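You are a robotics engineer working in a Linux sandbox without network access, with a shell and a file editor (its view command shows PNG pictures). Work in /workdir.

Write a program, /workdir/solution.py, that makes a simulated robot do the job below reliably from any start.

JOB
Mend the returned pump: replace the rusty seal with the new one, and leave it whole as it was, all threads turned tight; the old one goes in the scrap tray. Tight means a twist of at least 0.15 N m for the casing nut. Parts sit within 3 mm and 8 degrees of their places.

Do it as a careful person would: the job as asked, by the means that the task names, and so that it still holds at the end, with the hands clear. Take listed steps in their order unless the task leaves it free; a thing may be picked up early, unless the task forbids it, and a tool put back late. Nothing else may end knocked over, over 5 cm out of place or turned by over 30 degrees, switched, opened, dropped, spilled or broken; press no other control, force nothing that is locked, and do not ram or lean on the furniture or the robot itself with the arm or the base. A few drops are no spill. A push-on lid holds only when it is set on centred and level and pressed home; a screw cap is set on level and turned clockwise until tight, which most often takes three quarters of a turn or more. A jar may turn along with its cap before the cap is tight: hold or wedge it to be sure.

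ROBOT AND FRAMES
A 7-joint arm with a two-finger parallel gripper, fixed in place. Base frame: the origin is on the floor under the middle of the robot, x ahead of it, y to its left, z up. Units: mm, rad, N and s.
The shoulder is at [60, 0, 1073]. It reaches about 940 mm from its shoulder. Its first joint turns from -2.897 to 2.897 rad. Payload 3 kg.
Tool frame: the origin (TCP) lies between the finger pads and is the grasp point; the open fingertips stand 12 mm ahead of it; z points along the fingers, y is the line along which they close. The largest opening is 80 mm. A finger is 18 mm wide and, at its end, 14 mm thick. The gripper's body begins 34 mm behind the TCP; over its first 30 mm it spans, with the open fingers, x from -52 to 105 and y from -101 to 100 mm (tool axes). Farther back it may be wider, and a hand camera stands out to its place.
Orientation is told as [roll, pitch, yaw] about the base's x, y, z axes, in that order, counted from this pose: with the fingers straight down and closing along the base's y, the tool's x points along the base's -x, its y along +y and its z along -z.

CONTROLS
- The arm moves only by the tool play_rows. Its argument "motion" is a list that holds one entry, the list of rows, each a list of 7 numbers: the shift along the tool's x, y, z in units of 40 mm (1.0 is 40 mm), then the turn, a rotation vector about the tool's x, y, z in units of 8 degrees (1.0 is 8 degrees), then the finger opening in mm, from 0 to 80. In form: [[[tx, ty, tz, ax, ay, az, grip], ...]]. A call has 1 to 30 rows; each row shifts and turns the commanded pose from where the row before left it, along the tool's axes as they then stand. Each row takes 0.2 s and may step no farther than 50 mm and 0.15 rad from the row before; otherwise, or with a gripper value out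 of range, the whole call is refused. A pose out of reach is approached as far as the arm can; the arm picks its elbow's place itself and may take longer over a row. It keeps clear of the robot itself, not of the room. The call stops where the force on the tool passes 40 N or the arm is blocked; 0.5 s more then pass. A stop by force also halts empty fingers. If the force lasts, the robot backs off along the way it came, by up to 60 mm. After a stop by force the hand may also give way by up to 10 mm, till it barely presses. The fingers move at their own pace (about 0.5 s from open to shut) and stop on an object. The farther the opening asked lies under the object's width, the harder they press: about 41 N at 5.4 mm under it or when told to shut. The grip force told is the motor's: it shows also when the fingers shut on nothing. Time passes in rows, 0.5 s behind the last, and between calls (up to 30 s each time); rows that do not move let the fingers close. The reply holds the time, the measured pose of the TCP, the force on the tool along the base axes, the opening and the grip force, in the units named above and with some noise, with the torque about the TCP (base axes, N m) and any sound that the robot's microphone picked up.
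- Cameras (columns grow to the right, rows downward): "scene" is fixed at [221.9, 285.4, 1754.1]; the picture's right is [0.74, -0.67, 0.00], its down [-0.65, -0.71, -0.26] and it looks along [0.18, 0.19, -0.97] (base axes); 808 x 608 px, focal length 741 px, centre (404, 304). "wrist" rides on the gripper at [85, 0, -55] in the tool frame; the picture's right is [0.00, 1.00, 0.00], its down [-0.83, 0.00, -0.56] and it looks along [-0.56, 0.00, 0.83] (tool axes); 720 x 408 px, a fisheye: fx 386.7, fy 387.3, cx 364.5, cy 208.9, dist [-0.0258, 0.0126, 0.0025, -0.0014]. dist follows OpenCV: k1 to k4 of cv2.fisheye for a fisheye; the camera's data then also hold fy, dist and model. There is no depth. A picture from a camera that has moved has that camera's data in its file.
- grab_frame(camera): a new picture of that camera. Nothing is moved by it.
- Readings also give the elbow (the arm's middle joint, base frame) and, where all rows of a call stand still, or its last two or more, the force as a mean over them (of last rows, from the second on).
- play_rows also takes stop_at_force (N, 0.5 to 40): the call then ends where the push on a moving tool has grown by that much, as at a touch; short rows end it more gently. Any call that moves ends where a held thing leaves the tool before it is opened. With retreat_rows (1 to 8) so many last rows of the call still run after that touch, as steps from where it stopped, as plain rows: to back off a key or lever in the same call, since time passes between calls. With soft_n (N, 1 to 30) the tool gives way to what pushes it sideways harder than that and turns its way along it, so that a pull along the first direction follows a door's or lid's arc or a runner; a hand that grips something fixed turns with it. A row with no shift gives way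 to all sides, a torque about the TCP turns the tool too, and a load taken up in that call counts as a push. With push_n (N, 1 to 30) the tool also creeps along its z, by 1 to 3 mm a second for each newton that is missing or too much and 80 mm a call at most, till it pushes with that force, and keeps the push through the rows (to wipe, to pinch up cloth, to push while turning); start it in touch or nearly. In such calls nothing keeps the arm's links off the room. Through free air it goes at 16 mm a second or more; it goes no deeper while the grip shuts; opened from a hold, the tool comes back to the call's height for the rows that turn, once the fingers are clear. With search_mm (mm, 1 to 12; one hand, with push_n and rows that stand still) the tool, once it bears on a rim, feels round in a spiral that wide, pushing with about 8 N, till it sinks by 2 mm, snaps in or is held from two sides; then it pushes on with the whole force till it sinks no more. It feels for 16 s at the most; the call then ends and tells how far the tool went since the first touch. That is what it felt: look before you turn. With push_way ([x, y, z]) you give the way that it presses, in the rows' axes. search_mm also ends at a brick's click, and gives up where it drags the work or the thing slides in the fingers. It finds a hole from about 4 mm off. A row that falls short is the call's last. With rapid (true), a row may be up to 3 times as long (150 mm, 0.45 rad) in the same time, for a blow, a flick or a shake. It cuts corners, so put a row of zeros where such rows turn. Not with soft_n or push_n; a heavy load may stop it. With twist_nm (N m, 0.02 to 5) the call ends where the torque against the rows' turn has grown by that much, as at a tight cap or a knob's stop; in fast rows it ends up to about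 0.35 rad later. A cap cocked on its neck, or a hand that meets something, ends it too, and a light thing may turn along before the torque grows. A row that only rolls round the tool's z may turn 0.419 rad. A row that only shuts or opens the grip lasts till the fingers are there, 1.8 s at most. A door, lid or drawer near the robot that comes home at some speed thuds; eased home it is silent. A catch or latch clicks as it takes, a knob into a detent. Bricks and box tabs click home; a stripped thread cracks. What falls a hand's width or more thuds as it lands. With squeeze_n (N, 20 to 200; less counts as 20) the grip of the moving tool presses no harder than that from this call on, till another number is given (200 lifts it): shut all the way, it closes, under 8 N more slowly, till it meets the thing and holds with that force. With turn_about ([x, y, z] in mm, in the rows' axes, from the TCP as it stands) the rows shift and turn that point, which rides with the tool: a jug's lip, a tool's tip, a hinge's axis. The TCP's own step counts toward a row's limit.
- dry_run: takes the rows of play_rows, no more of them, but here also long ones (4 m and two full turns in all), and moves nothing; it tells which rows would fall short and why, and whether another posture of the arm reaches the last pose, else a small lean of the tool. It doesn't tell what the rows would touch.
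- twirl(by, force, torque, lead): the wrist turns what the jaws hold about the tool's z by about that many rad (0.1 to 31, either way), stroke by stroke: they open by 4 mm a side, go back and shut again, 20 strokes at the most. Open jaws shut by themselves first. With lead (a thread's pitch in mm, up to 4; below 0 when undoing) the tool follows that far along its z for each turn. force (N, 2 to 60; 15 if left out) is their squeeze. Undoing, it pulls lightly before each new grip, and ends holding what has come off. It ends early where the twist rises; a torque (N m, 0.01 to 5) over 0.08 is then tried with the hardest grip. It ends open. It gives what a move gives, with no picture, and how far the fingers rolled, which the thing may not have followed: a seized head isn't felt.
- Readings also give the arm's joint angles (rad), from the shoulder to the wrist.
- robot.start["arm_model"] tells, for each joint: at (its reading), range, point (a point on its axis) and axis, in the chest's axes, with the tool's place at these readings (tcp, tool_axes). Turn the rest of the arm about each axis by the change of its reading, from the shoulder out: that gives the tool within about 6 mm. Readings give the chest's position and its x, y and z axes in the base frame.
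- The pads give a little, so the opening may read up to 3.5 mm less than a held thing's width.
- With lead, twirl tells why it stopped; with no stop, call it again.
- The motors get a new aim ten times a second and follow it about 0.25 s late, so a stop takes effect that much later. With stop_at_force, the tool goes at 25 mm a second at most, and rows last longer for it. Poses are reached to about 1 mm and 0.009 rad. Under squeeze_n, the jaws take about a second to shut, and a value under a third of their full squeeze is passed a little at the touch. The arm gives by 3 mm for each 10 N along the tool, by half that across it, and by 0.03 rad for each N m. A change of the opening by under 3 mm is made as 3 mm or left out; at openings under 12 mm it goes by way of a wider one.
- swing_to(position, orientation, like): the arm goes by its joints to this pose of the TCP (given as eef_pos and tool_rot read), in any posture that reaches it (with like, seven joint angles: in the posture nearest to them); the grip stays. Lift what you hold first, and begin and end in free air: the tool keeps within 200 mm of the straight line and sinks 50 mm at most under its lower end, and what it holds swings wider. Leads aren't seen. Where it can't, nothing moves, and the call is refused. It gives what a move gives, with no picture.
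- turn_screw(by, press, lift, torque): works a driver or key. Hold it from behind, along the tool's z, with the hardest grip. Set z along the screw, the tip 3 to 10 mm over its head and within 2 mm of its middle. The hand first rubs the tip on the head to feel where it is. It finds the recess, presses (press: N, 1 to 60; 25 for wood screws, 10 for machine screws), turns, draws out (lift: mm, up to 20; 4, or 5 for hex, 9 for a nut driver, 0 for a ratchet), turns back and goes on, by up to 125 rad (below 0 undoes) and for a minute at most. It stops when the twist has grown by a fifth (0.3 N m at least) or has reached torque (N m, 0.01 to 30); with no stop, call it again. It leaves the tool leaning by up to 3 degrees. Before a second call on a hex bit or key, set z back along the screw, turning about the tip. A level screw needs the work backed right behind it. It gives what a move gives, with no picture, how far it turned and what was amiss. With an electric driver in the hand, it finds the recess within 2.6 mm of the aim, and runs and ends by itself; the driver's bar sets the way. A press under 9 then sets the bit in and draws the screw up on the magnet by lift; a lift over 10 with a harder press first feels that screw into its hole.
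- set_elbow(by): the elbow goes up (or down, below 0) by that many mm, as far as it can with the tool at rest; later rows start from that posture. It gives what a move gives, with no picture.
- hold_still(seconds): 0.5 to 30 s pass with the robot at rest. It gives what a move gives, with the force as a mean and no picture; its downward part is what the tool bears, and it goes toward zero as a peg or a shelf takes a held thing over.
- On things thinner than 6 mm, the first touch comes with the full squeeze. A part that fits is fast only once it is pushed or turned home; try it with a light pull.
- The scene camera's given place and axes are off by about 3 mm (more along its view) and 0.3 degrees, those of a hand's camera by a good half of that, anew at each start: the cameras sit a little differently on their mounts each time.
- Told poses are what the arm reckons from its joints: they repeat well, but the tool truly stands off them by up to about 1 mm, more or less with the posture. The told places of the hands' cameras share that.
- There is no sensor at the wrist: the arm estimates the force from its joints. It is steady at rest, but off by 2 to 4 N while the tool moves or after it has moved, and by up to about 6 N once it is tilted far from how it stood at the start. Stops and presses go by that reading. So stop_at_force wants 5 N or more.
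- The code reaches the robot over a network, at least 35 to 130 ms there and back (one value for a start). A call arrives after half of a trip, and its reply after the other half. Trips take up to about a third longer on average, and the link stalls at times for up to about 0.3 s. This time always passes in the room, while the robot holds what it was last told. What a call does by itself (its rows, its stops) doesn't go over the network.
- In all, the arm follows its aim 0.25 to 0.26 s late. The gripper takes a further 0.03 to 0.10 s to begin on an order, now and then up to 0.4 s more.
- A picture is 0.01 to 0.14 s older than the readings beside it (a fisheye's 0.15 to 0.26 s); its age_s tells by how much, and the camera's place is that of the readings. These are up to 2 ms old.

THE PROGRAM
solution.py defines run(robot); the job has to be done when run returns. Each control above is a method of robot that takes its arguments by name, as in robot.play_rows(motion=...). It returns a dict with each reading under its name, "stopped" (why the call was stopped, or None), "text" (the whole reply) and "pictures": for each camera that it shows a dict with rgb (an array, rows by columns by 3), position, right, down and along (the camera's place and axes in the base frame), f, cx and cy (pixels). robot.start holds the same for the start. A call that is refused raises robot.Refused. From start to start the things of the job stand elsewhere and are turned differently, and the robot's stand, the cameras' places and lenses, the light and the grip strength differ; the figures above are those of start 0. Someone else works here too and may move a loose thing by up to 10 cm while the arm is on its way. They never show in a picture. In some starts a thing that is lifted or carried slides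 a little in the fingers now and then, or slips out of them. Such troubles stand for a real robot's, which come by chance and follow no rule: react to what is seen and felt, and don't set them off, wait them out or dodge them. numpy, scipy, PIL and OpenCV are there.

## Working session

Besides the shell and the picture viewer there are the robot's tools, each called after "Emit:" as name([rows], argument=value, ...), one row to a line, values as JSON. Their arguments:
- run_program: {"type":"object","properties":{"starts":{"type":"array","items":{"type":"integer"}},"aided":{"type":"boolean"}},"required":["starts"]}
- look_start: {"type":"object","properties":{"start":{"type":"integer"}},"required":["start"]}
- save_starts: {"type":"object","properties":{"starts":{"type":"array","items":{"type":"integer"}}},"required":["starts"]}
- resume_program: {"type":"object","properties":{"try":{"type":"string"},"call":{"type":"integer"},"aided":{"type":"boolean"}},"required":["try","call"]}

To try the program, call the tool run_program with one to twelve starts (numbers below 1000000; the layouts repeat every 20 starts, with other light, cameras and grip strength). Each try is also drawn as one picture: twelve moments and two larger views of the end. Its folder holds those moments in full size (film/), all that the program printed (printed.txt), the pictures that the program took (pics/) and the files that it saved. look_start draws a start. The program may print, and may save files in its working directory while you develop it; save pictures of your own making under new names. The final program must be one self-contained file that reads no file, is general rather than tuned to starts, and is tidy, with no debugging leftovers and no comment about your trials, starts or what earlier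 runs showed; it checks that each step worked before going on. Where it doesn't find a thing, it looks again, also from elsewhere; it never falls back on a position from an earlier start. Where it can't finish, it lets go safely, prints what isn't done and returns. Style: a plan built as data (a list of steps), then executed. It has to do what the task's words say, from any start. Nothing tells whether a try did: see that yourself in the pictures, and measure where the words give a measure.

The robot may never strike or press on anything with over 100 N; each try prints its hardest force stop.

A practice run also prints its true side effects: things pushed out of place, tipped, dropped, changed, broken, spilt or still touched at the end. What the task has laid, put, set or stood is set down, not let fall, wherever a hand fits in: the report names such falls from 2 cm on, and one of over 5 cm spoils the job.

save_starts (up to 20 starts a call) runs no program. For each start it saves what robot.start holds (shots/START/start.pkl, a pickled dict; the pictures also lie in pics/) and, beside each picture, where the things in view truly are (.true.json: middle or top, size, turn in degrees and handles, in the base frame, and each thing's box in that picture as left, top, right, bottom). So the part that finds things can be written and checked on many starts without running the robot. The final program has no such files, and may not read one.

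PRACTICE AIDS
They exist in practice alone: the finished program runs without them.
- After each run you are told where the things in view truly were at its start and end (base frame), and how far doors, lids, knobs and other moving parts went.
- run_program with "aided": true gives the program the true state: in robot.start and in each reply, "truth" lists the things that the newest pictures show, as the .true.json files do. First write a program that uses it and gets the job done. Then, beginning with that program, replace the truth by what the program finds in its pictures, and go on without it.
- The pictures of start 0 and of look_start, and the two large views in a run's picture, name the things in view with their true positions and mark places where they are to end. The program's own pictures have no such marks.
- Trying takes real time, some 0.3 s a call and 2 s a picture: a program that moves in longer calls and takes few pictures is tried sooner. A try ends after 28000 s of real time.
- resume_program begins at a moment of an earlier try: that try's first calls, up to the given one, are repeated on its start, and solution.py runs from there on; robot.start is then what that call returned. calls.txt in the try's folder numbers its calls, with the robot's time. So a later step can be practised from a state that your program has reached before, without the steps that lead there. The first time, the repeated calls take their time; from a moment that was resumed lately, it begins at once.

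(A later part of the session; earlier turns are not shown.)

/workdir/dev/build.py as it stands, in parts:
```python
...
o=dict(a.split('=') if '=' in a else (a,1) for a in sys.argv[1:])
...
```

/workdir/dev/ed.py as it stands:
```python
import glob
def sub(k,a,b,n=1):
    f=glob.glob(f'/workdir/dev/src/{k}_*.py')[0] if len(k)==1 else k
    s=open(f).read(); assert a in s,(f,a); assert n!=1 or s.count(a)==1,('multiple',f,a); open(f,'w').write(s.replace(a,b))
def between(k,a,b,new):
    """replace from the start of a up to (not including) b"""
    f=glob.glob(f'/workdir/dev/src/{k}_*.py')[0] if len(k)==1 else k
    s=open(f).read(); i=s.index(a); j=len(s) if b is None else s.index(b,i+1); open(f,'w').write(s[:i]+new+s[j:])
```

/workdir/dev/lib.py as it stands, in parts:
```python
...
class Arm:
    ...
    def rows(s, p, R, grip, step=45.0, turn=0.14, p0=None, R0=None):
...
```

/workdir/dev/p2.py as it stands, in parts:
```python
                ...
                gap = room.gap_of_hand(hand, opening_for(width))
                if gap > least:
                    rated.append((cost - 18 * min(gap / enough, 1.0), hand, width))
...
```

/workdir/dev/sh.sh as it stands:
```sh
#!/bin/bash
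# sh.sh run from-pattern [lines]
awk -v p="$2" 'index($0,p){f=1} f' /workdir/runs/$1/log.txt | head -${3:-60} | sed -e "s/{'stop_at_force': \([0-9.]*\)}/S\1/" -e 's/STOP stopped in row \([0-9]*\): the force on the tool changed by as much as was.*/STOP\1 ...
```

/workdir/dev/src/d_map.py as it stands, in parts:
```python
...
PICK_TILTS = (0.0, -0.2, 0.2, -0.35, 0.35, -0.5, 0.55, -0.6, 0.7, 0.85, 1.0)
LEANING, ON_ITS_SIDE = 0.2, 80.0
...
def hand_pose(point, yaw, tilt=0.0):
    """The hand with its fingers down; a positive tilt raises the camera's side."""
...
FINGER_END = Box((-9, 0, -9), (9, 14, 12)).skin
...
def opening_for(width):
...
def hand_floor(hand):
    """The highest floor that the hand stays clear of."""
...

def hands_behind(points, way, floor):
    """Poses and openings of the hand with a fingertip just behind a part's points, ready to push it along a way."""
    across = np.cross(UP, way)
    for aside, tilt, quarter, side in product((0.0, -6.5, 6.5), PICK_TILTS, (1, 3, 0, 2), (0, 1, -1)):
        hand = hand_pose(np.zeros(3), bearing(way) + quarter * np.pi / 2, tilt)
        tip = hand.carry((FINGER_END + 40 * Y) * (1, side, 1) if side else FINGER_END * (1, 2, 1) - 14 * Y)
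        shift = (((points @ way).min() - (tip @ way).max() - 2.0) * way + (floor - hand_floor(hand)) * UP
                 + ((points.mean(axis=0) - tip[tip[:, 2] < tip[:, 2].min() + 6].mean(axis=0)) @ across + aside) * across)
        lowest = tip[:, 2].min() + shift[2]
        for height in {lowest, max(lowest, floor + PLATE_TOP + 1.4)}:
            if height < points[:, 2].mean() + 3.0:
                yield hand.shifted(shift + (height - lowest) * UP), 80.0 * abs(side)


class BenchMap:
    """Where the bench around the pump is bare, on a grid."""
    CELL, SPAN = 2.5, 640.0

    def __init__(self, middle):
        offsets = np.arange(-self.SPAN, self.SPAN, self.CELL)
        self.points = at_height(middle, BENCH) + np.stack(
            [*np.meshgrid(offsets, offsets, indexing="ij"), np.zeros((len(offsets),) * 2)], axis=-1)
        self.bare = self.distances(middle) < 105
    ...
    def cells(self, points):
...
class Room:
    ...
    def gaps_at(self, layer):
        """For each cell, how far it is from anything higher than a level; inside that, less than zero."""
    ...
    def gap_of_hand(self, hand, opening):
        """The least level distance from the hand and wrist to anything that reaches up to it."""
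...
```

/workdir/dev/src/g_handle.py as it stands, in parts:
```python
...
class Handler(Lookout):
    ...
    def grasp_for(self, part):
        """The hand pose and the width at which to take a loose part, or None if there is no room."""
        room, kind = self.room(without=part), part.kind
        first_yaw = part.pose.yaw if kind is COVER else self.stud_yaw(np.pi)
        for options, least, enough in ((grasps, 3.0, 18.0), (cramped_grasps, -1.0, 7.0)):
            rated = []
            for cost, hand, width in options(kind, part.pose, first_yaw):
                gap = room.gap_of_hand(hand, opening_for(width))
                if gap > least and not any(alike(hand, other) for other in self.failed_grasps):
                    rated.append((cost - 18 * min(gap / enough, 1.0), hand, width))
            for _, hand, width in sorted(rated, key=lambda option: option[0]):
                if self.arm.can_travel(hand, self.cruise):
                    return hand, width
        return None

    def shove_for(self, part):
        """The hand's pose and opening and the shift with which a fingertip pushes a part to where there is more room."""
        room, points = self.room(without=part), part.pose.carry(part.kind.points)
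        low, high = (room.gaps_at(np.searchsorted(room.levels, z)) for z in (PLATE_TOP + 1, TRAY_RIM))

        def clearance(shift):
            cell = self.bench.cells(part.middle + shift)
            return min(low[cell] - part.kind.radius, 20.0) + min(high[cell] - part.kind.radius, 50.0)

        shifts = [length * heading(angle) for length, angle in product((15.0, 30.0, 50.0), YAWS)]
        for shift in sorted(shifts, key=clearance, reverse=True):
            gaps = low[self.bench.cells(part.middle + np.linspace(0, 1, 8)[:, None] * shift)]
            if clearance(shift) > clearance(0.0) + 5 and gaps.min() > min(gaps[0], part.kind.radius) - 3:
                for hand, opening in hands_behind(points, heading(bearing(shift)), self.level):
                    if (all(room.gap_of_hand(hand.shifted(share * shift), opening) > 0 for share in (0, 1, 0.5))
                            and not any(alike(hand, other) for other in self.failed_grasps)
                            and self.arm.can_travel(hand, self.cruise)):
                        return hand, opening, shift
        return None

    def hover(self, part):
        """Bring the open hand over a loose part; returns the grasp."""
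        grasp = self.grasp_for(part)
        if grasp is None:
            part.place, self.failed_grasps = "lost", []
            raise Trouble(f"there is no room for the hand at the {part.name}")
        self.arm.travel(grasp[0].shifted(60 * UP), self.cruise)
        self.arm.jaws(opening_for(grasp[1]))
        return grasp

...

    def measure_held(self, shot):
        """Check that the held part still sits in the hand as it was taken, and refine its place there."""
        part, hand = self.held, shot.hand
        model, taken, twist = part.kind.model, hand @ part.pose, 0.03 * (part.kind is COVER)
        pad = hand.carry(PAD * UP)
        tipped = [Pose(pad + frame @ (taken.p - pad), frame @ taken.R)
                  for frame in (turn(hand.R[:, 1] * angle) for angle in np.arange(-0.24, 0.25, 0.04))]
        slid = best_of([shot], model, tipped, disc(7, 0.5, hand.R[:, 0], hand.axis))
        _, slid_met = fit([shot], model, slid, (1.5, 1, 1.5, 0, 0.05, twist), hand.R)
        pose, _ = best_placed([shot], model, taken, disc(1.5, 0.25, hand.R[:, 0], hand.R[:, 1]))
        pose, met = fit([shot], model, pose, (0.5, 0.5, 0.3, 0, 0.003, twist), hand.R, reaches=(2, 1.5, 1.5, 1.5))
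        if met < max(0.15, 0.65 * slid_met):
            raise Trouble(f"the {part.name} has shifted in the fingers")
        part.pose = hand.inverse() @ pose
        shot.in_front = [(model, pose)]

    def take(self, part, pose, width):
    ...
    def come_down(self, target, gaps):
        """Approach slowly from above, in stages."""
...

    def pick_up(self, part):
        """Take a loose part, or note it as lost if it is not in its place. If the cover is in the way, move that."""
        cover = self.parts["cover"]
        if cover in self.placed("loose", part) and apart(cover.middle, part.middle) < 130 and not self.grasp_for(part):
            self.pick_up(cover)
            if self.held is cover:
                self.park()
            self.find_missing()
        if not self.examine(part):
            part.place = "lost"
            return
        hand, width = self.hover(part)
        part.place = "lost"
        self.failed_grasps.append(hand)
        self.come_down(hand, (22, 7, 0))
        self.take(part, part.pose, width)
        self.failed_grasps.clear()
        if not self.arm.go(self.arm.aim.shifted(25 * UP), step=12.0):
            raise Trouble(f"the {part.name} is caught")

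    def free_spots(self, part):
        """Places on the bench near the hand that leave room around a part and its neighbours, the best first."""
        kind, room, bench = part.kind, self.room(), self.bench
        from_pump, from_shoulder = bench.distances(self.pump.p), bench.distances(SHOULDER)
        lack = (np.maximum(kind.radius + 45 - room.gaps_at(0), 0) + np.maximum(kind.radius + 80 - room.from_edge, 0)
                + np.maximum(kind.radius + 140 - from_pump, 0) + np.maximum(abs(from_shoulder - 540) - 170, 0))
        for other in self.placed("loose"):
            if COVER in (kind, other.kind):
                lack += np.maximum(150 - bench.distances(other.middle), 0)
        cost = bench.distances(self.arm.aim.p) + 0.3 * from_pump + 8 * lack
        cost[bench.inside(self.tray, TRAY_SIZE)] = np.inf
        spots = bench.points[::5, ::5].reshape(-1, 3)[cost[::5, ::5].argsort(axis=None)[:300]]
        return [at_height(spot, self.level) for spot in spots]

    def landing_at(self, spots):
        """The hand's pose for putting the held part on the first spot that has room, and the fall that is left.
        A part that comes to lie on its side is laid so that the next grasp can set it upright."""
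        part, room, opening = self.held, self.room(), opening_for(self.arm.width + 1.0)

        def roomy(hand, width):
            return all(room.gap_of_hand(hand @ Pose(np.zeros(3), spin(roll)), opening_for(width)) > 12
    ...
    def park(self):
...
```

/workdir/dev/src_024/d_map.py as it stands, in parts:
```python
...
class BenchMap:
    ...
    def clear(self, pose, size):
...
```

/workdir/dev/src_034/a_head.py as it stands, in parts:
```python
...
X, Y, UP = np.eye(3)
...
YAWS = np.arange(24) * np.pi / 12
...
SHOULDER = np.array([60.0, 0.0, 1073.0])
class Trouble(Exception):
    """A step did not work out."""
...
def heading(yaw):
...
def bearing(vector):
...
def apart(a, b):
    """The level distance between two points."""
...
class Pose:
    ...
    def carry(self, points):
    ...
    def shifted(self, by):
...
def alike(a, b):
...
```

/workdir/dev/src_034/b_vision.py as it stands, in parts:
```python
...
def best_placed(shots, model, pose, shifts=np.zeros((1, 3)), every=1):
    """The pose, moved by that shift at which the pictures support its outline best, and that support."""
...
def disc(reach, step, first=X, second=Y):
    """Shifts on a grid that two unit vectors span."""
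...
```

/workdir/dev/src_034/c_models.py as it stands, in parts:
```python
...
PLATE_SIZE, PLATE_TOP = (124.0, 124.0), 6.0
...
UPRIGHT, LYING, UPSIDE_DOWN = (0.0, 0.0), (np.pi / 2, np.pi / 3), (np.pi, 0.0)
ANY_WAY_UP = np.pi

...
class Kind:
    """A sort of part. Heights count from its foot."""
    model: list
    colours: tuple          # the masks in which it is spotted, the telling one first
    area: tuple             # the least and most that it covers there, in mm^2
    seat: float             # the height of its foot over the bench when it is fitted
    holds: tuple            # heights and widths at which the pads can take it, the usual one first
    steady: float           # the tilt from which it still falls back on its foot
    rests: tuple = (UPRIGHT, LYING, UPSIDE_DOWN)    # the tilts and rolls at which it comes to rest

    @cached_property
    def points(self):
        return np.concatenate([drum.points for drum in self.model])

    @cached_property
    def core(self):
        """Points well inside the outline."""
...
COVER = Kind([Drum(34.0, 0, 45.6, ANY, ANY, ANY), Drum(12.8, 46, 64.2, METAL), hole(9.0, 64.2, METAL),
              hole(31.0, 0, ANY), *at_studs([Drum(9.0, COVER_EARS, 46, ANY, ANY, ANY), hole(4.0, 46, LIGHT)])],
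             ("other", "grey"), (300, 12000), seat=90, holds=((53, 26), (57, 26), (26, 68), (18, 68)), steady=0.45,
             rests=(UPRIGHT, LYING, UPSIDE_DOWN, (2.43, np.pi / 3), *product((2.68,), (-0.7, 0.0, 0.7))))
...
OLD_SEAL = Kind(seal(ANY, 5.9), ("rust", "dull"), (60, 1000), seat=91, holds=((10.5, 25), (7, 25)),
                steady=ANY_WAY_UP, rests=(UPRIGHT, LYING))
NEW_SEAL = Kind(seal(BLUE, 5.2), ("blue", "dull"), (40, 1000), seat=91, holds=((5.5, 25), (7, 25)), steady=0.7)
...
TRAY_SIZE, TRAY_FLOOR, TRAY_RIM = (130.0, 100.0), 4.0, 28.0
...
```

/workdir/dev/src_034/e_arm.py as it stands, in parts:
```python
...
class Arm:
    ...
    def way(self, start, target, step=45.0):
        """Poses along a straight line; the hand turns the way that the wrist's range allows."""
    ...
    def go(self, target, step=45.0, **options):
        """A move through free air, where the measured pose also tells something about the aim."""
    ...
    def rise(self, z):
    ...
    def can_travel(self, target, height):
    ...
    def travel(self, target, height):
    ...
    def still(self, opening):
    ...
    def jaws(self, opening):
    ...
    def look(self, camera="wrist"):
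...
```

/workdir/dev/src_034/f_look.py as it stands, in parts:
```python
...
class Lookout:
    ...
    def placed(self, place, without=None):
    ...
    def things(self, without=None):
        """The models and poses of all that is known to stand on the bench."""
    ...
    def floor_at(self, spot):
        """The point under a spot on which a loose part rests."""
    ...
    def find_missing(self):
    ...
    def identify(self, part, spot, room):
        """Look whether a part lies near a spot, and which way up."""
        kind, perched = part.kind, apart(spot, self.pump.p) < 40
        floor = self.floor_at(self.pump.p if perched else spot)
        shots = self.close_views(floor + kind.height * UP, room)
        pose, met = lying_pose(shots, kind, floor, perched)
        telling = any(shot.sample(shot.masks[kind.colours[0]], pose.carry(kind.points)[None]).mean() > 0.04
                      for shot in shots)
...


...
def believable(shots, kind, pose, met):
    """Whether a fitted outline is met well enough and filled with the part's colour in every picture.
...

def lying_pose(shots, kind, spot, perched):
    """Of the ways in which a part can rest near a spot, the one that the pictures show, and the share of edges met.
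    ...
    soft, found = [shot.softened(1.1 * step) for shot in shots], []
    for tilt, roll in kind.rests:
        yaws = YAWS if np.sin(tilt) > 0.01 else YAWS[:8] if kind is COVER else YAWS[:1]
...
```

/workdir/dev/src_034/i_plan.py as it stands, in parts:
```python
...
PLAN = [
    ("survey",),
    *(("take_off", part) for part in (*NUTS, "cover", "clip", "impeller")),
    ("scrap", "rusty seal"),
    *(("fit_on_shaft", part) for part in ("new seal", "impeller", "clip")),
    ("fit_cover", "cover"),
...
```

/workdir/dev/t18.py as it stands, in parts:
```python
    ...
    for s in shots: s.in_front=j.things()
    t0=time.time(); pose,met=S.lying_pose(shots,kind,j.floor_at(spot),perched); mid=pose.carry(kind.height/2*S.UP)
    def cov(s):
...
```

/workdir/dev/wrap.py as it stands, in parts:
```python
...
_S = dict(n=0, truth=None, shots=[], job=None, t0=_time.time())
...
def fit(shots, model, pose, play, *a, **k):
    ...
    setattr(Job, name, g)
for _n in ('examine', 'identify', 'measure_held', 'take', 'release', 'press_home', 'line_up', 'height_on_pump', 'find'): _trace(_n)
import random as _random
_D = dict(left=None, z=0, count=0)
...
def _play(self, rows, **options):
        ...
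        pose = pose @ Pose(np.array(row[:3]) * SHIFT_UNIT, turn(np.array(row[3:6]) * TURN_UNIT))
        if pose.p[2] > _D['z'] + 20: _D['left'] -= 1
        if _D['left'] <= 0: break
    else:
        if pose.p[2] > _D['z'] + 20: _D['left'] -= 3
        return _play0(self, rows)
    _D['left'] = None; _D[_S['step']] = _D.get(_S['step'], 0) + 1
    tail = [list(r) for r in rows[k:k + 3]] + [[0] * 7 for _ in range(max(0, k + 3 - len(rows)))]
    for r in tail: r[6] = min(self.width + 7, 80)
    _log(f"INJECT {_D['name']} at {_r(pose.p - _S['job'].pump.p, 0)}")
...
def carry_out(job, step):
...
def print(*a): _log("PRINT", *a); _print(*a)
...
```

```bash
cd /workdir/dev && cat > p12.py <<'EOF'
from ed import *
between('g','    def hover(self','    def measure_held','''    def hover(self, hand, opening):
        """Bring the hand to just above a pose, with its jaws at an opening."""
        self.arm.jaws(min(opening, self.arm.opening))
        self.arm.travel(hand.shifted(60 * UP), self.cruise)
        self.arm.jaws(opening)

    def examine(self, part):
        """Measure a loose part from just above the place where it should be; tells whether it is there."""
        kind, shots = part.kind, [self.arm.look()]
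        shots[0].in_front = self.things(without=part)
        pose, _ = best_placed(shots, kind.model, part.pose, disc(10, 0.7))
        pose, met = fit(shots, kind.model, pose, (2, 2, 0.3, 0, 0, 0.1 * (kind is COVER or pose.tilt > LEANING)))
        there = believable(shots, kind, pose, met)
        part.place, part.pose = ("loose", pose) if there else ("lost", part.pose)
        return there

''')
between('g','    def pick_up(self','    def free_spots','''    def pick_up(self, part):
        """Take a loose part, or note it as lost if it is not in its place. If there is no room for that, make some."""
        for examined in (False, True):
            grasp = self.grasp_for(part)
            if grasp is None:
                self.make_room(part)
                return
            hand, width = grasp
            self.hover(hand, opening_for(width))
            if not examined and not self.examine(part):
                return
        part.place = "lost"
        self.failed_hands.append(hand)
        self.come_down(hand, (22, 7, 0))
        self.take(part, part.pose, width)
        self.failed_hands.clear()
        if not self.arm.go(self.arm.aim.shifted(25 * UP), step=12.0):
            raise Trouble(f"the {part.name} is caught")

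    def make_room(self, part):
        """Move the cover if it is in the way of a part; else push the part itself toward the open."""
        cover = self.parts["cover"]
        if cover in self.placed("loose", part) and apart(cover.middle, part.middle) < 130:
            self.pick_up(cover)
            if self.held is cover:
                self.park()
        else:
            self.shove(part)
        self.find_missing()

    def shove(self, part):
        plan, part.place = self.shove_for(part), "lost"
        if plan is None:
            self.failed_hands.clear()
            raise Trouble(f"there is no room for the hand at the {part.name}")
        hand, opening, shift = plan
        self.hover(hand, opening)
        self.failed_hands.append(hand)
        self.come_down(hand, (22, 7, 0))
        self.arm.go(hand.shifted(shift), step=3.0, stop_at_force=8)
        part.pose = part.pose.shifted(self.arm.pose.p - hand.p)
        self.arm.go(self.arm.aim.shifted(-3.0 * heading(bearing(shift))))
        self.arm.rise(self.cruise)

''')
sub('g','failed_grasps','failed_hands',0); sub('f','failed_grasps','failed_hands',0)
between('g','    def shove_for','    def hover','''    def shove_for(self, part):
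        """The hand's pose, its opening and the shift with which a fingertip pushes a part into more room, or None."""
        room, points, radius = self.room(without=part), part.pose.carry(part.kind.points), part.kind.radius
        if points[:, 2].min() > self.level + TRAY_RIM:
            return None
        from_low, from_high = (room.gaps_at(np.searchsorted(room.levels, z)) for z in (PLATE_TOP + 1, TRAY_RIM + 3))

        def ease(shift):
            cell = self.bench.cells(part.middle + shift)
            return (min(from_low[cell], radius + 20) + min(from_high[cell], radius + 50)
                    - 0.4 * max(apart(part.middle + shift, SHOULDER) - 640, 0.0))

        shifts = [length * heading(angle) for length, angle in product((15.0, 30.0, 50.0), YAWS)]
        for shift in sorted(shifts, key=ease, reverse=True):
            gaps = from_low[self.bench.cells(part.middle + np.linspace(0, 1, 8)[:, None] * shift)]
            if ease(shift) > ease(0.0) + 3 and gaps.min() > min(gaps[0], radius) - 3:
                for hand, opening in hands_behind(points, heading(bearing(shift)), self.level):
                    if (all(room.gap_of_hand(hand.shifted(share * shift), opening) > 0 for share in (0, 1, 0.5))
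                            and self.promising(hand)):
                        return hand, opening, shift
        return None

    def promising(self, hand):
        return not any(alike(hand, other) for other in self.failed_hands) and self.arm.can_travel(hand, self.cruise)

''')
sub('g','if gap > least and not any(alike(hand, other) for other in self.failed_hands):','if gap > least:')
sub('g','''                if self.arm.can_travel(hand, self.cruise):
                    return hand, width''','''                if self.promising(hand):
                    return hand, width''')
between('d','def hands_behind','class BenchMap','''def hands_behind(points, way, floor):
    """Poses and openings of the hand with a fingertip just behind a part's points, ready to push it along a way."""
    across = np.cross(UP, way)
    for aside, tilt, quarter, side in product((0.0, -6.5, 6.5), PICK_TILTS, (1, 3, 0, 2), (0, 1, -1)):
        hand = hand_pose(np.zeros(3), bearing(way) + quarter * np.pi / 2, tilt)
        hand = hand.shifted((floor - hand_floor(hand)) * UP)
        end = hand.carry((FINGER_END + 40 * Y) * (1, side, 1) if side else FINGER_END * (1, 2, 1) - 14 * Y)
        lowest = end[:, 2].min()
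        tip = end[end[:, 2] < lowest + 6].mean(axis=0)
        hand = hand.shifted(((points @ way).min() - (end @ way).max() - 2.0) * way
                            + ((points.mean(axis=0) - tip) @ across + aside) * across)
        for height in sorted({lowest, max(lowest, floor + PLATE_TOP + 1.6)}):
            if height < points[:, 2].mean() + 3.0:
                yield hand.shifted((height - lowest) * UP), 80.0 * abs(side)


''')
sub('wrap.py',"'height_on_pump', 'find')","'height_on_pump', 'find', 'shove')")
EOF
python3 p12.py; grep -n "STEP ('screw_on', 'nut 3')" ../runs/034_start70/log.txt; ./sh.sh 034_start70 "#958 " 5; cat > x2.py <<'EOF'
def experiment(job):
    _S['n']=959; p=job.parts['nut 3']; p.place='lost'; p.pose=Pose(np.array([569.,363,746])); job.arm.opening=float(job.arm.width)
    for step in PLAN[-2:]: print(step, carry_out(job, step))
EOF
```

```text
1103:STEP ('screw_on', 'nut 3') call 944 real 1576
  #958 rows16  p[570.2,379.1,940.1] a[-0.6,-0.4,0.1] r[0.0,0.004,-2.595] F[1.7,1.0,1.5] m-0.01 w0.0/18.5 e1290  ['heard: thud']
 <line_up nut 3 hand [-0.44,-0.22,14.18] tilt0.0 | casing nut:[593,466,883]/y171/t0 casing nut:[513,446,883]/y-72/t0 casing nut:[569,363,753]/y65/t0
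PRINT screw_on nut 3: the part slipped out of the fingers
  #959 rows1  p[570.3,378.4,952.5] a[0.1,-0.7,-0.1] r[0.0,0.003,-2.597] F[1.6,-0.4,0.8] m0.03 w0.0/18.8 e1295  
  #960 rows15  p[557.8,433.7,952.9] a[-0.9,1.1,0.3] r[0.002,0.002,1.819] F[0.5,-0.2,0.6] m0.17 w0.0/18.2 e1305  
```

```bash
cd /workdir/dev && python3 build.py resume=runs/034_start70@944 extra=x2.py
```

```text
1876 lines
```

Emit:
resume_program(try="034_start70", call=959, aided=true)

```text
start 70: the program ran to its end; ended at 1777 s after 119 calls; force stops 0; side effects: none; picture: runs/037_start70/film.png
truly, at the start (base frame, mm): new seal middle [441.0, 515.0, 747.0], turned -131.0 degrees; casing cover middle [567.0, 440.0, 862.0], turned -45.0 degrees; casing nut middle [592.0, 466.0, 883.0], turned -45.0 degrees; casing nut middle [512.0, 444.0, 883.0], turned -45.0 degrees; casing nut middle [571.0, 385.0, 883.0], turned -45.0 degrees; scrap top [778.0, 368.0, 744.0], turned -45.0 degrees; returned pump middle [558.0, 432.0, 818.0], turned -45.0 degrees
truly, at the end (base frame, mm): casing cover middle [567.0, 440.0, 862.0], turned -46.0 degrees; casing nut middle [593.0, 466.0, 883.0], turned 171.0 degrees; casing nut middle [513.0, 445.0, 883.0], turned -72.0 degrees; casing nut middle [571.0, 385.0, 883.0], turned -85.0 degrees; rusty seal middle [770.0, 359.0, 751.0], turned -104.0 degrees; scrap top [778.0, 368.0, 744.0], turned -45.0 degrees; returned pump middle [559.0, 432.0, 818.0], turned -46.0 degrees; seal change leaflet middle [634.0, 708.0, 873.0], turned -29.0 degrees; scrap tray middle [778.0, 368.0, 754.0], turned -45.0 degrees
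screw_on nut 3: the nut 3 has shifted in the fingers
('screw_on', 'nut 3') True
('withdraw',) True
```

```bash
cd /workdir/dev && ./sh.sh 037_start70 "<find" 60 190 | grep -v "FIT lying" | sed 's/casing nut:\[[0-9,]*883\][^ ]*//g'
```

```text
 <find nut 3 loose [569.38,363.0,745.93] tilt0.0 |   casing nut:[569,363,753]/y65/t0
  #973 rows4  p[503.6,316.5,968.1] a[-0.2,-0.1,0.5] r[0.0,0.0,0.26] F[0.0,-1.7,1.2] m0.03 w79.8/0.1 e1375  
  #974 rows11  p[558.2,336.4,968.0] a[0.2,0.1,0.3] r[-0.005,0.696,-0.791] F[-0.3,-2.4,-0.9] m-0.25 w79.8/0.1 e1319  
  #975 rows4  p[557.4,336.9,816.2] a[-0.6,0.6,-0.2] r[0.0,0.705,-0.784] F[-0.5,-2.2,0.8] m-0.15 w79.8/0.2 e1249  
  #976 rows4 S10 p[557.7,337.1,778.0] a[-0.3,0.8,-0.4] r[-0.002,0.704,-0.786] F[2.0,-1.8,0.3] m0.02 w79.8/0.1 e1227  
  #977 rows2 S10 p[557.6,336.5,763.9] a[-0.4,0.2,0.5] r[-0.002,0.704,-0.786] F[0.8,-1.3,0.0] m0.15 w79.8/0.0 e1218  
  #978 rows3 S10 p[558.9,336.5,757.1] a[0.9,0.2,0.7] r[0.005,0.704,-0.782] F[0.3,-1.5,5.0] m0.16 w79.6/0.1 e1213  
  #979 rows17 S8 p[521.1,299.7,755.9] a[-1.5,-1.3,-0.5] r[0.0,0.696,-0.785] F[1.1,-2.9,-1.5] m-0.02 w79.8/0.1 e1241  
  #980 rows1  p[523.9,302.1,756.2] a[-0.4,-0.6,-0.1] r[0.0,0.694,-0.787] F[-2.2,-4.4,0.5] m-0.11 w79.2/0.0 e1240  
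  #981 rows5  p[524.2,302.1,952.9] a[0.0,-0.4,0.3] r[0.0,0.693,-0.787] F[2.4,-1.1,-1.1] m-0.19 w79.8/0.0 e1340  
 <shove nut 3 lost [532.49,326.35,745.39] tilt0.0 |   casing nut:[533,332,750]/y72/t46
  #983 rows1  p[524.3,302.5,966.4] a[0.1,0.1,-0.7] r[0.0,0.695,-0.785] F[0.7,-2.2,-1.1] m-0.2 w79.8/0.1 e1344  
  #984 rows18  p[500.2,303.6,967.5] a[0.6,-0.0,0.4] r[-0.002,-0.002,1.314] F[1.4,-1.2,1.3] m-0.07 w79.8/0.0 e1378  
  #985 rows1  p[499.3,303.6,953.2] a[-0.3,-0.0,0.5] r[-0.002,0.0,1.312] F[1.5,-0.2,0.2] m0.0 w79.8/0.0 e1374  
  #986 rows3 S10 p[499.0,303.4,818.9] a[-0.6,-0.2,0.0] r[-0.002,0.0,1.312] F[2.0,-2.4,0.9] m0.07 w79.8/0.1 e1316  
  #990 rows3  p[498.8,302.9,952.0] a[-0.6,-0.7,-0.6] r[0.0,-0.002,1.311] F[0.8,-2.0,0.1] m-0.04 w79.8/0.1 e1374  
  #991 rows9  p[499.5,303.5,952.3] a[-0.1,-0.1,-0.4] r[0.0,0.003,0.26] F[0.2,-0.5,0.0] m-0.02 w79.8/0.1 e1375  
  #992 rows3 S10 p[499.0,303.8,818.6] a[-0.6,0.2,-0.3] r[0.0,0.003,0.264] F[0.8,-1.4,0.3] m0.17 w79.8/0.1 e1320  
 <identify=1.00 nut 3 loose [533.16,332.48,741.74] tilt19.5 |   casing nut:[533,332,750]/y72/t46
 <find nut 3 loose [533.16,332.48,741.74] tilt19.5 |   casing nut:[533,332,750]/y72/t46
  #996 rows1  p[499.0,303.5,818.5] a[-0.4,-0.2,-0.3] r[0.0,0.005,0.262] F[0.7,-1.6,0.4] m0.16 w34.6/0.0 e1320  
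  #997 rows3  p[498.9,302.8,940.1] a[-0.5,-0.9,0.1] r[0.0,0.003,0.262] F[0.6,-2.0,0.5] m0.1 w34.6/0.1 e1372  
  #998 rows7  p[529.9,328.1,939.9] a[0.1,0.3,-0.1] r[0.0,-0.355,0.946] F[0.4,-0.2,0.4] m-0.12 w34.6/0.0 e1363  
  #999 rows3  p[529.7,327.5,817.1] a[-0.1,-0.3,-0.6] r[0.002,-0.351,0.943] F[1.8,-0.6,1.2] m0.04 w34.6/0.1 e1307  
  FIT examine pics[1001] p[533.91,334.03,741.76] d[-0.45,-0.34,0.02] yaw-0.51 tilt19.5 met0.38 
 <examine=1.00 nut 3 loose [533.91,334.03,741.76] tilt19.5 |   casing nut:[533,332,750]/y72/t46
  #1003 rows1  p[530.3,329.5,817.3] a[-0.3,0.2,-0.5] r[0.002,-0.351,0.958] F[1.2,0.1,1.3] m0.11 w34.6/0.0 e1306  
  #1004 rows4 S10 p[531.3,329.3,780.1] a[0.7,-0.0,0.3] r[0.002,-0.351,0.958] F[-0.2,-0.2,0.3] m0.1 w34.6/0.1 e1283  
  #1005 rows2 S10 p[530.5,329.1,764.8] a[-0.1,-0.2,0.0] r[0.002,-0.351,0.958] F[2.2,-0.1,2.9] m0.07 w34.6/0.1 e1274  
  #1006 rows3 S10 p[530.7,329.7,758.2] a[0.1,0.4,0.4] r[0.002,-0.351,0.958] F[0.5,0.0,-0.4] m0.23 w34.6/0.0 e1269  
  #1007 rows1  p[530.7,329.7,758.1] a[0.1,0.3,0.2] r[0.002,-0.351,0.958] F[0.5,0.0,-0.2] m0.22 w20.7/26.4 e1269  
 <take nut 3 hand [0.56,-0.17,17.2] tilt0.6 |   casing nut:[533,332,750]/y72/t46
  #1008 rows3  p[530.3,329.4,783.0] a[-0.3,-0.0,0.1] r[0.002,-0.351,0.958] F[1.0,-0.4,-2.7] m-0.14 w20.7/26.8 e1286  
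  #1009 rows4  p[530.3,330.1,940.1] a[-0.2,0.7,0.1] r[0.002,-0.351,0.958] F[2.1,0.1,-0.7] m0.04 w20.7/27.0 e1362  
  #1010 rows23  p[571.0,386.1,940.3] a[0.7,0.4,0.3] r[0.004,-0.016,-2.477] F[1.2,-1.2,0.0] m0.15 w20.7/27.5 e1253  
  #1011 rows1  p[570.4,386.2,933.3] a[0.1,0.5,0.0] r[0.004,-0.012,-2.466] F[2.9,-0.4,1.4] m0.15 w20.7/26.9 e1251  
  FIT measure_held pics[1013] p[571.82,387.39,919.13] d[-0.8,-0.38,-0.17] yaw163.79 tilt16.0 met0.35 
  FIT measure_held pics[1013] p[571.07,385.47,916.21] d[-0.02,-0.09,0.01] yaw164.90 tilt0.1 met0.13 
 <measure_held nut 3 hand [0.56,-0.17,17.2] tilt0.6 |   casing nut:[570,386,925]/y-128/t26
 <line_up nut 3 hand [0.56,-0.17,17.2] tilt0.6 |   casing nut:[570,386,925]/y-128/t26
PRINT screw_on nut 3: the nut 3 has shifted in the fingers
  #1014 rows1  p[570.3,386.1,939.6] a[0.0,0.2,-0.4] r[0.004,-0.012,-2.466] F[2.6,-0.5,-0.8] m0.01 w20.7/27.1 e1251  
  #1016 rows9  p[617.8,291.5,939.7] a[-0.1,-0.1,-0.3] r[-0.002,0.0,2.768] F[0.8,0.3,-1.1] m0.08 w20.7/27.2 e1284  
  #1017 rows4  p[617.8,291.9,797.0] a[-0.1,0.3,-0.3] r[-0.002,0.002,2.771] F[2.4,-1.3,1.1] m0.09 w20.7/27.8 e1217  
  #1018 rows3 S10 p[618.1,291.2,771.5] a[0.2,-0.4,0.2] r[-0.002,0.002,2.771] F[2.5,-1.5,0.3] m0.22 w20.7/27.0 e1203  
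  #1019 rows14 S6 p[617.8,291.4,758.0] a[-0.1,-0.2,4.7] r[-0.002,0.002,2.771] F[1.6,-0.5,3.3] m0.14 w20.5/26.6 e1196 STOP13
  #1020 rows1  p[617.8,291.4,758.0] a[0.0,0.0,0.0] r[-0.002,0.002,2.771] F[1.9,-0.5,3.1] m0.15 w33.6/0.1 e1196  
 <release nut 3 loose [618.42,291.38,740.8] tilt0.8 |   casing nut:[614,293,747]/y170/t0
  #1021 rows1  p[617.9,291.1,796.7] a[0.1,-0.3,-0.1] r[-0.002,0.002,2.771] F[1.3,-0.6,-0.3] m0.08 w33.6/0.1 e1219  
  #1023 rows4  p[618.1,291.8,953.3] a[0.3,0.5,0.7] r[-0.002,0.002,2.771] F[2.0,0.3,-1.7] m-0.03 w33.6/0.0 e1290  
  #1024 rows12  p[618.1,292.1,952.9] a[-0.3,0.7,0.3] r[0.004,0.005,1.298] F[-0.1,-3.0,0.5] m0.03 w33.6/0.1 e1316  
  #1025 rows1  p[618.1,292.1,953.0] a[-0.2,0.5,0.3] r[0.004,0.005,1.3] F[-0.2,-2.8,0.5] m0.03 w80.0/0.1 e1316  
  #1026 rows3 S10 p[619.0,291.8,819.6] a[0.6,0.4,0.7] r[0.0,0.002,1.307] F[-0.9,-1.8,1.0] m0.31 w80.0/0.0 e1257  
  #1030 rows3  p[618.3,291.3,952.3] a[-0.3,-0.2,-0.3] r[0.0,0.002,1.307] F[0.3,-1.6,1.2] m0.15 w80.0/0.1 e1316  
  #1031 rows9  p[618.2,291.8,953.0] a[-0.2,0.4,0.3] r[0.0,0.004,2.357] F[1.9,-1.0,1.6] m-0.07 w80.0/0.1 e1298  
```

```bash
cd /workdir/dev && cp -r src src_037 && (FAST=1 timeout 280 python3 t18.py '03[247]*' nut,clip,seal > a1.txt & sleep 5; python3 - <<'EOF'
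from ed import *
sub('c','''ANY_WAY_UP = np.pi''','''PROPPED = ((0.7, 0.0), (np.pi - 0.5, 0.0))
ANY_WAY_UP = np.pi''')
sub('c','''rests: tuple = (UPRIGHT, LYING, UPSIDE_DOWN)    #''','''rests: tuple = (UPRIGHT, LYING, UPSIDE_DOWN, *PROPPED)    #''')
sub('c','rests=(UPRIGHT, LYING))','rests=(UPRIGHT, LYING, *PROPPED))')
EOF
FAST=1 timeout 560 python3 t18.py '03[247]*' nut,clip,seal > a2.txt; wait); wc -l a1.txt a2.txt; python3 - <<'EOF'
import re
A=open('/workdir/dev/a1.txt').read().split('\n'); B=open('/workdir/dev/a2.txt').read().split('\n')
f=lambda s:re.sub(r' \d+s$','',s)
for a,b in zip(A,B):
    if f(a)!=f(b): print(a);print(b);print()
print(B[-2])
EOF
```

```text
   69 a1.txt
   69 a2.txt
  138 total
0.56/0.10 0.69/0.09 032 40 rusty seal 219  met0.68 tilt0  YES | true t0 err[ 0 -1  1] 1s
0.62/0.10 0.74/0.06 032 40 rusty seal 219  met0.68 tilt178  YES | true t0 err[ 0 -1  1] 2s

0.70/0.12 0.71/0.09 032 43 rusty seal 241  met0.72 tilt0  YES | true t0 err[0 0 1] 1s
0.76/0.10 0.80/0.10 032 43 rusty seal 241  met0.79 tilt179  YES | true t0 err[0 0 1] 2s

0.16/0.04 0.49/0.12 032 43 clip 418  met0.32 tilt89  no | ABSENT 1s
0.29/0.14 0.40/0.11 032 43 clip 418  met0.35 tilt41  no | ABSENT 2s

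0.45/0.17 0.16/0.06 032 43 clip 563  met0.29 tilt89  no | ABSENT 1s
0.50/0.11 0.31/0.14 032 43 clip 563  met0.42 tilt43  no | ABSENT 2s

0.72/0.11 0.64/0.11 032 45 rusty seal 236  met0.71 tilt0  YES | true t0 err[ 0 -1  0] 1s
0.76/0.09 0.69/0.09 032 45 rusty seal 236  met0.72 tilt178  YES | true t0 err[ 0 -1  1] 2s

0.67/0.10 0.67/0.12 032 47 rusty seal 240  met0.71 tilt0  YES | true t0 err[ 0  0 -1] 1s
0.77/0.08 0.66/0.11 032 47 rusty seal 240  met0.71 tilt178  YES | true t0 err[ 0  0 -1] 2s

0.04/0.00 0.03/0.00 032 50 clip 413  met0.04 tilt90  no | ABSENT 1s
0.05/0.00 0.03/0.00 032 50 clip 413  met0.04 tilt40  no | ABSENT 2s

0.61/0.08 0.55/0.08 032 54 rusty seal 227  met0.62 tilt0  YES | true t0 err[-1  0  0] 1s
0.69/0.07 0.58/0.07 032 54 rusty seal 227  met0.64 tilt178  YES | true t0 err[-1  0  0] 2s

0.73/0.10 0.71/0.11 032 56 rusty seal 225  met0.75 tilt0  YES | true t0 err[1 0 0] 1s
0.80/0.10 0.77/0.11 032 56 rusty seal 225  met0.78 tilt179  YES | true t0 err[1 0 0] 2s

0.64/0.12 0.73/0.12 034 61 rusty seal 317  met0.71 tilt0  YES | true t0 err[-1  1  1] 1s
0.65/0.11 0.79/0.10 034 61 rusty seal 317  met0.70 tilt178  YES | true t0 err[-1  1  1] 2s

0.01/0.00 0.01/0.00 034 61 clip 540  met0.01 tilt90  no | ABSENT 1s
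0.01/0.00 0.01/0.00 034 61 clip 540  met0.01 tilt40  no | ABSENT 2s

0.68/0.12 0.64/0.05 034 63 rusty seal 248  met0.70 tilt0  YES | true t0 err[0 0 0] 1s
0.79/0.10 0.67/0.03 034 63 rusty seal 248  met0.73 tilt179  YES | true t0 err[0 0 0] 2s

0.34/1.00 0.54/1.00 034 63 nut 1 509  met0.42 tilt90  YES | true t90 err[0 0 0] 1s
0.35/0.97 0.24/1.00 034 63 nut 1 509  met0.28 tilt37  YES | true t90 err[ 1  0 -2] 2s

0.74/0.10 0.60/0.11 034 71 rusty seal 267  met0.70 tilt0  YES | true t0 err[0 0 1] 1s
0.72/0.08 0.71/0.11 034 71 rusty seal 267  met0.71 tilt179  YES | true t0 err[0 0 1] 2s

0.46/0.93 0.40/0.97 037 70 nut 3 988  met0.44 tilt19  YES | true t46 err[-1 -1 -2] 1s
0.75/1.00 0.77/1.00 037 70 nut 3 988  met0.75 tilt41  YES | true t46 err[ 0  0 -1] 2s

0.65/1.00 0.75/1.00 037 70 nut 3 1028  met0.74 tilt0  YES | true t0 err[0 0 0] 2s
```

```bash
cd /workdir/dev && python3 - <<'EOF'
from ed import *
sub('c','''UPSIDE_DOWN, *PROPPED)    #''','''UPSIDE_DOWN)    #''')
sub('c','rests=(UPRIGHT, LYING, *PROPPED))','rests=(UPRIGHT, LYING))')
sub('f','''        pose, met = lying_pose(shots, kind, floor, perched)
''','''        at_an_edge = abs(room.gaps_at(0)[self.bench.cells(spot)]) < kind.radius + 5
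        pose, met = lying_pose(shots, kind, floor, kind.rests + (PROPPED if at_an_edge else ()), perched)
''')
sub('f','def lying_pose(shots, kind, spot, perched):','def lying_pose(shots, kind, spot, rests, perched):')
sub('f','for tilt, roll in kind.rests:','for tilt, roll in rests:')
sub('t18.py','j.floor_at(spot),perched)','j.floor_at(spot),kind.rests,perched)')
# harness: optionally drop only while over the pump's foot
sub('wrap.py','''        if pose.p[2] > _D['z'] + 20: _D['left'] -= 1
        if _D['left'] <= 0: break
    else:
        if pose.p[2] > _D['z'] + 20: _D['left'] -= 3
''','''        if NEAR:
            if 45 < apart(pose.p, _S['job'].pump.p) - _S['job'].held.kind.radius * 0.7 < 80 and pose.p[2] > _D['z'] + 20: break
            continue
        if pose.p[2] > _D['z'] + 20: _D['left'] -= 1
        if _D['left'] <= 0: break
    else:
        if pose.p[2] > _D['z'] + 20: _D['left'] -= 3
''')
sub('wrap.py','''    for r in tail: r[6]''','''    if NEAR: k += 1; tail = [[0] * 7]; rows = list(rows[:k]) + self.still(self.opening) * 2; k += 2
    for r in tail: r[6]''')
sub('build.py','''\\nONLY=''','''\\nNEAR={o.get('near',0)}\\nONLY=''')
EOF
python3 build.py slips=0.3 near=1
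```

```text
1880 lines
```

Emit:
run_program(starts=[60,62,64,66,68,77], aided=true)

```text
start 60: the program ran to its end; ended at 1454 s after 831 calls; force stops 0; side effects: rp nut2 on the floor; picture: runs/038_start60/film.png
truly, at the start (base frame, mm): new seal middle [388.0, 747.0, 747.0], turned 158.0 degrees; casing cover middle [390.0, 475.0, 862.0], turned -45.0 degrees; casing nut middle [416.0, 501.0, 883.0], turned -45.0 degrees; casing nut middle [335.0, 479.0, 883.0], turned -45.0 degrees; casing nut middle [394.0, 420.0, 883.0], turned -45.0 degrees; scrap top [601.0, 403.0, 744.0], turned -45.0 degrees
truly, at the end (base frame, mm): new seal middle [388.0, 747.0, 747.0], turned 158.0 degrees; casing cover middle [391.0, 474.0, 862.0], turned -45.0 degrees; casing nut middle [517.0, 539.0, 747.0], turned 158.0 degrees; casing nut middle [242.0, 527.0, 747.0], turned -81.0 degrees; casing nut middle [688.0, -186.0, 7.0], turned 2.0 degrees; scrap top [601.0, 403.0, 744.0], turned -45.0 degrees; returned pump middle [383.0, 466.0, 818.0], turned -45.0 degrees; scrap tray middle [601.0, 403.0, 754.0], turned -45.0 degrees; seal change leaflet middle [680.0, 691.0, 873.0], turned -46.0 degrees
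take_off nut 3: the part slipped out of the fingers
take_off nut 3: the nut 3 is nowhere to be seen
take_off nut 3: the nut 3 is nowhere to be seen
Not done: take_off nut 3; take_off cover; take_off clip; take_off impeller; scrap rusty seal; fit_on_shaft new seal; fit_on_shaft impeller; fit_on_shaft clip; fit_cover cover; screw_on nut 1; screw_on nut 2; screw_on nut 3; withdraw

start 62: the program ran to its end; ended at 2134 s after 1205 calls; force stops 0; side effects: none; picture: runs/038_start62/film.png
truly, at the start (base frame, mm): new seal middle [412.0, 421.0, 747.0], turned 11.0 degrees; casing cover middle [531.0, 404.0, 862.0], turned -45.0 degrees; casing nut middle [557.0, 430.0, 883.0], turned -45.0 degrees; casing nut middle [477.0, 408.0, 883.0], turned -45.0 degrees; casing nut middle [536.0, 350.0, 883.0], turned -45.0 degrees; scrap top [608.0, 298.0, 744.0], turned -127.0 degrees
truly, at the end (base frame, mm): new seal middle [182.0, 10.0, 58.0], turned 158.0 degrees; vaned impeller middle [421.0, 606.0, 745.0], turned -44.0 degrees; casing cover middle [741.0, 214.0, 772.0], turned -45.0 degrees; impeller clip middle [346.0, 444.0, 746.0], turned -45.0 degrees; casing nut middle [483.0, 543.0, 747.0], turned -104.0 degrees; casing nut middle [382.0, 522.0, 751.0], turned 112.0 degrees; casing nut middle [544.0, 133.0, 751.0], turned -80.0 degrees; rusty seal middle [613.0, 294.0, 751.0], turned -30.0 degrees; scrap top [611.0, 293.0, 744.0], turned -124.0 degrees; returned pump middle [523.0, 396.0, 818.0], turned -44.0 degrees; scrap tray middle [611.0, 293.0, 754.0], turned -124.0 degrees; seal change leaflet middle [701.0, 693.0, 873.0], turned -29.0 degrees
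take_off nut 2: the part slipped out of the fingers
take_off nut 3: the part slipped out of the fingers
fit_on_shaft new seal: the part slipped out of the fingers
fit_on_shaft new seal: the part slipped out of the fingers
fit_on_shaft new seal: the new seal is nowhere to be seen
fit_on_shaft new seal: the new seal is nowhere to be seen
Not done: fit_on_shaft new seal; fit_on_shaft impeller; fit_on_shaft clip; fit_cover cover; screw_on nut 1; screw_on nut 2; screw_on nut 3; withdraw

start 64: the program ran to its end; ended at 1642 s after 1008 calls; force stops 0; side effects: none; picture: runs/038_start64/film.png
truly, at the start (base frame, mm): new seal middle [332.0, 614.0, 747.0], turned -94.0 degrees; casing cover middle [390.0, 475.0, 862.0], turned -45.0 degrees; casing nut middle [416.0, 501.0, 883.0], turned -45.0 degrees; casing nut middle [335.0, 479.0, 883.0], turned -45.0 degrees; casing nut middle [394.0, 420.0, 883.0], turned -45.0 degrees; scrap top [601.0, 403.0, 744.0], turned -45.0 degrees; returned pump middle [382.0, 467.0, 818.0], turned -45.0 degrees
truly, at the end (base frame, mm): casing cover middle [390.0, 474.0, 862.0], turned -46.0 degrees; casing nut middle [416.0, 499.0, 883.0], turned 123.0 degrees; casing nut middle [335.0, 479.0, 883.0], turned -172.0 degrees; casing nut middle [393.0, 419.0, 883.0], turned -76.0 degrees; rusty seal middle [604.0, 405.0, 757.0], turned 13.0 degrees; scrap top [601.0, 403.0, 744.0], turned -45.0 degrees; returned pump middle [381.0, 466.0, 818.0], turned -46.0 degrees; scrap tray middle [601.0, 403.0, 754.0], turned -45.0 degrees
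take_off nut 1: the part slipped out of the fingers
take_off nut 2: the part slipped out of the fingers
scrap rusty seal: the part slipped out of the fingers
fit_on_shaft clip: the part slipped out of the fingers
screw_on nut 2: the part slipped out of the fingers
screw_on nut 2: the part slipped out of the fingers
screw_on nut 3: the part slipped out of the fingers
The pump has its new seal and is closed tight.

start 66: the program ran to its end; ended at 1758 s after 952 calls; force stops 0; side effects: none; picture: runs/038_start66/film.png
truly, at the start (base frame, mm): new seal middle [748.0, -130.0, 747.0], turned 151.0 degrees; casing cover middle [561.0, -40.0, 862.0], turned -90.0 degrees; casing nut middle [598.0, -40.0, 883.0], turned -90.0 degrees; casing nut middle [526.0, 2.0, 883.0], turned -90.0 degrees; casing nut middle [526.0, -82.0, 883.0], turned -90.0 degrees; scrap top [660.0, -240.0, 744.0], turned -90.0 degrees; returned pump middle [550.0, -40.0, 818.0], turned -90.0 degrees
truly, at the end (base frame, mm): new seal middle [748.0, -130.0, 747.0], turned 151.0 degrees; vaned impeller middle [550.0, -39.0, 850.0], turned -90.0 degrees; casing cover middle [605.0, 72.0, 772.0], turned -90.0 degrees; impeller clip middle [727.0, -695.0, 746.0], turned -104.0 degrees; casing nut middle [698.0, -5.0, 747.0], turned 115.0 degrees; casing nut middle [459.0, 83.0, 747.0], turned -147.0 degrees; casing nut middle [483.0, -215.0, 747.0], turned -126.0 degrees; scrap top [660.0, -240.0, 744.0], turned -90.0 degrees; returned pump middle [550.0, -39.0, 818.0], turned -90.0 degrees; scrap tray middle [660.0, -240.0, 754.0], turned -90.0 degrees; seal change leaflet middle [938.0, -72.0, 873.0], turned -91.0 degrees
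take_off nut 3: the part slipped out of the fingers
take_off cover: the part slipped out of the fingers
take_off clip: the part slipped out of the fingers
take_off clip: the clip is nowhere to be seen
take_off clip: the clip is nowhere to be seen
Not done: take_off clip; take_off impeller; scrap rusty seal; fit_on_shaft new seal; fit_on_shaft impeller; fit_on_shaft clip; fit_cover cover; screw_on nut 1; screw_on nut 2; screw_on nut 3; withdraw

start 68: the program ran to its end; ended at 1436 s after 863 calls; force stops 0; side effects: none; picture: runs/038_start68/film.png
truly, at the start (base frame, mm): new seal middle [569.0, 248.0, 747.0], turned -62.0 degrees; casing cover middle [496.0, 369.0, 862.0], turned -45.0 degrees; casing nut middle [522.0, 395.0, 883.0], turned -45.0 degrees; casing nut middle [442.0, 373.0, 883.0], turned -45.0 degrees; casing nut middle [500.0, 314.0, 883.0], turned -45.0 degrees; scrap top [572.0, 503.0, 744.0], turned -18.0 degrees; returned pump middle [488.0, 361.0, 818.0], turned -45.0 degrees
truly, at the end (base frame, mm): casing cover middle [496.0, 369.0, 862.0], turned -48.0 degrees; casing nut middle [523.0, 393.0, 883.0], turned 131.0 degrees; casing nut middle [442.0, 376.0, 883.0], turned 128.0 degrees; casing nut middle [498.0, 314.0, 883.0], turned 174.0 degrees; rusty seal middle [574.0, 503.0, 751.0], turned -35.0 degrees; scrap top [572.0, 503.0, 744.0], turned -18.0 degrees; returned pump middle [488.0, 361.0, 818.0], turned -48.0 degrees; scrap tray middle [572.0, 503.0, 754.0], turned -18.0 degrees; seal change leaflet middle [701.0, 673.0, 873.0], turned -49.0 degrees
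take_off nut 1: the part slipped out of the fingers
take_off nut 2: the part slipped out of the fingers
take_off impeller: the part slipped out of the fingers
scrap rusty seal: the part slipped out of the fingers
screw_on nut 1: the part slipped out of the fingers
screw_on nut 2: the part slipped out of the fingers
The pump has its new seal and is closed tight.

start 77: the program ran to its end; ended at 1931 s after 1171 calls; force stops 0; side effects: none; picture: runs/038_start77/film.png
truly, at the start (base frame, mm): new seal middle [312.0, 441.0, 747.0], turned -79.0 degrees; casing cover middle [461.0, 404.0, 862.0], turned -45.0 degrees; casing nut middle [486.0, 430.0, 883.0], turned -45.0 degrees; casing nut middle [406.0, 409.0, 883.0], turned -45.0 degrees; casing nut middle [465.0, 350.0, 883.0], turned -45.0 degrees; scrap top [672.0, 333.0, 744.0], turned -45.0 degrees; returned pump middle [452.0, 396.0, 818.0], turned -45.0 degrees
truly, at the end (base frame, mm): casing cover middle [461.0, 404.0, 862.0], turned -52.0 degrees; casing nut middle [490.0, 427.0, 883.0], turned -64.0 degrees; casing nut middle [407.0, 415.0, 883.0], turned 159.0 degrees; casing nut middle [459.0, 349.0, 883.0], turned -176.0 degrees; rusty seal middle [671.0, 334.0, 751.0], turned 131.0 degrees; scrap top [672.0, 333.0, 744.0], turned -45.0 degrees; returned pump middle [452.0, 397.0, 818.0], turned -52.0 degrees; seal change leaflet middle [507.0, 672.0, 873.0], turned -40.0 degrees; scrap tray middle [672.0, 333.0, 754.0], turned -45.0 degrees
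take_off nut 1: the part slipped out of the fingers
take_off nut 2: the part slipped out of the fingers
take_off clip: the part slipped out of the fingers
scrap rusty seal: the part slipped out of the fingers
fit_on_shaft impeller: the part slipped out of the fingers
fit_cover cover: the cover has shifted in the fingers
screw_on nut 1: the part slipped out of the fingers
screw_on nut 3: the part slipped out of the fingers
screw_on nut 3: the part slipped out of the fingers
The pump has its new seal and is closed tight.
```

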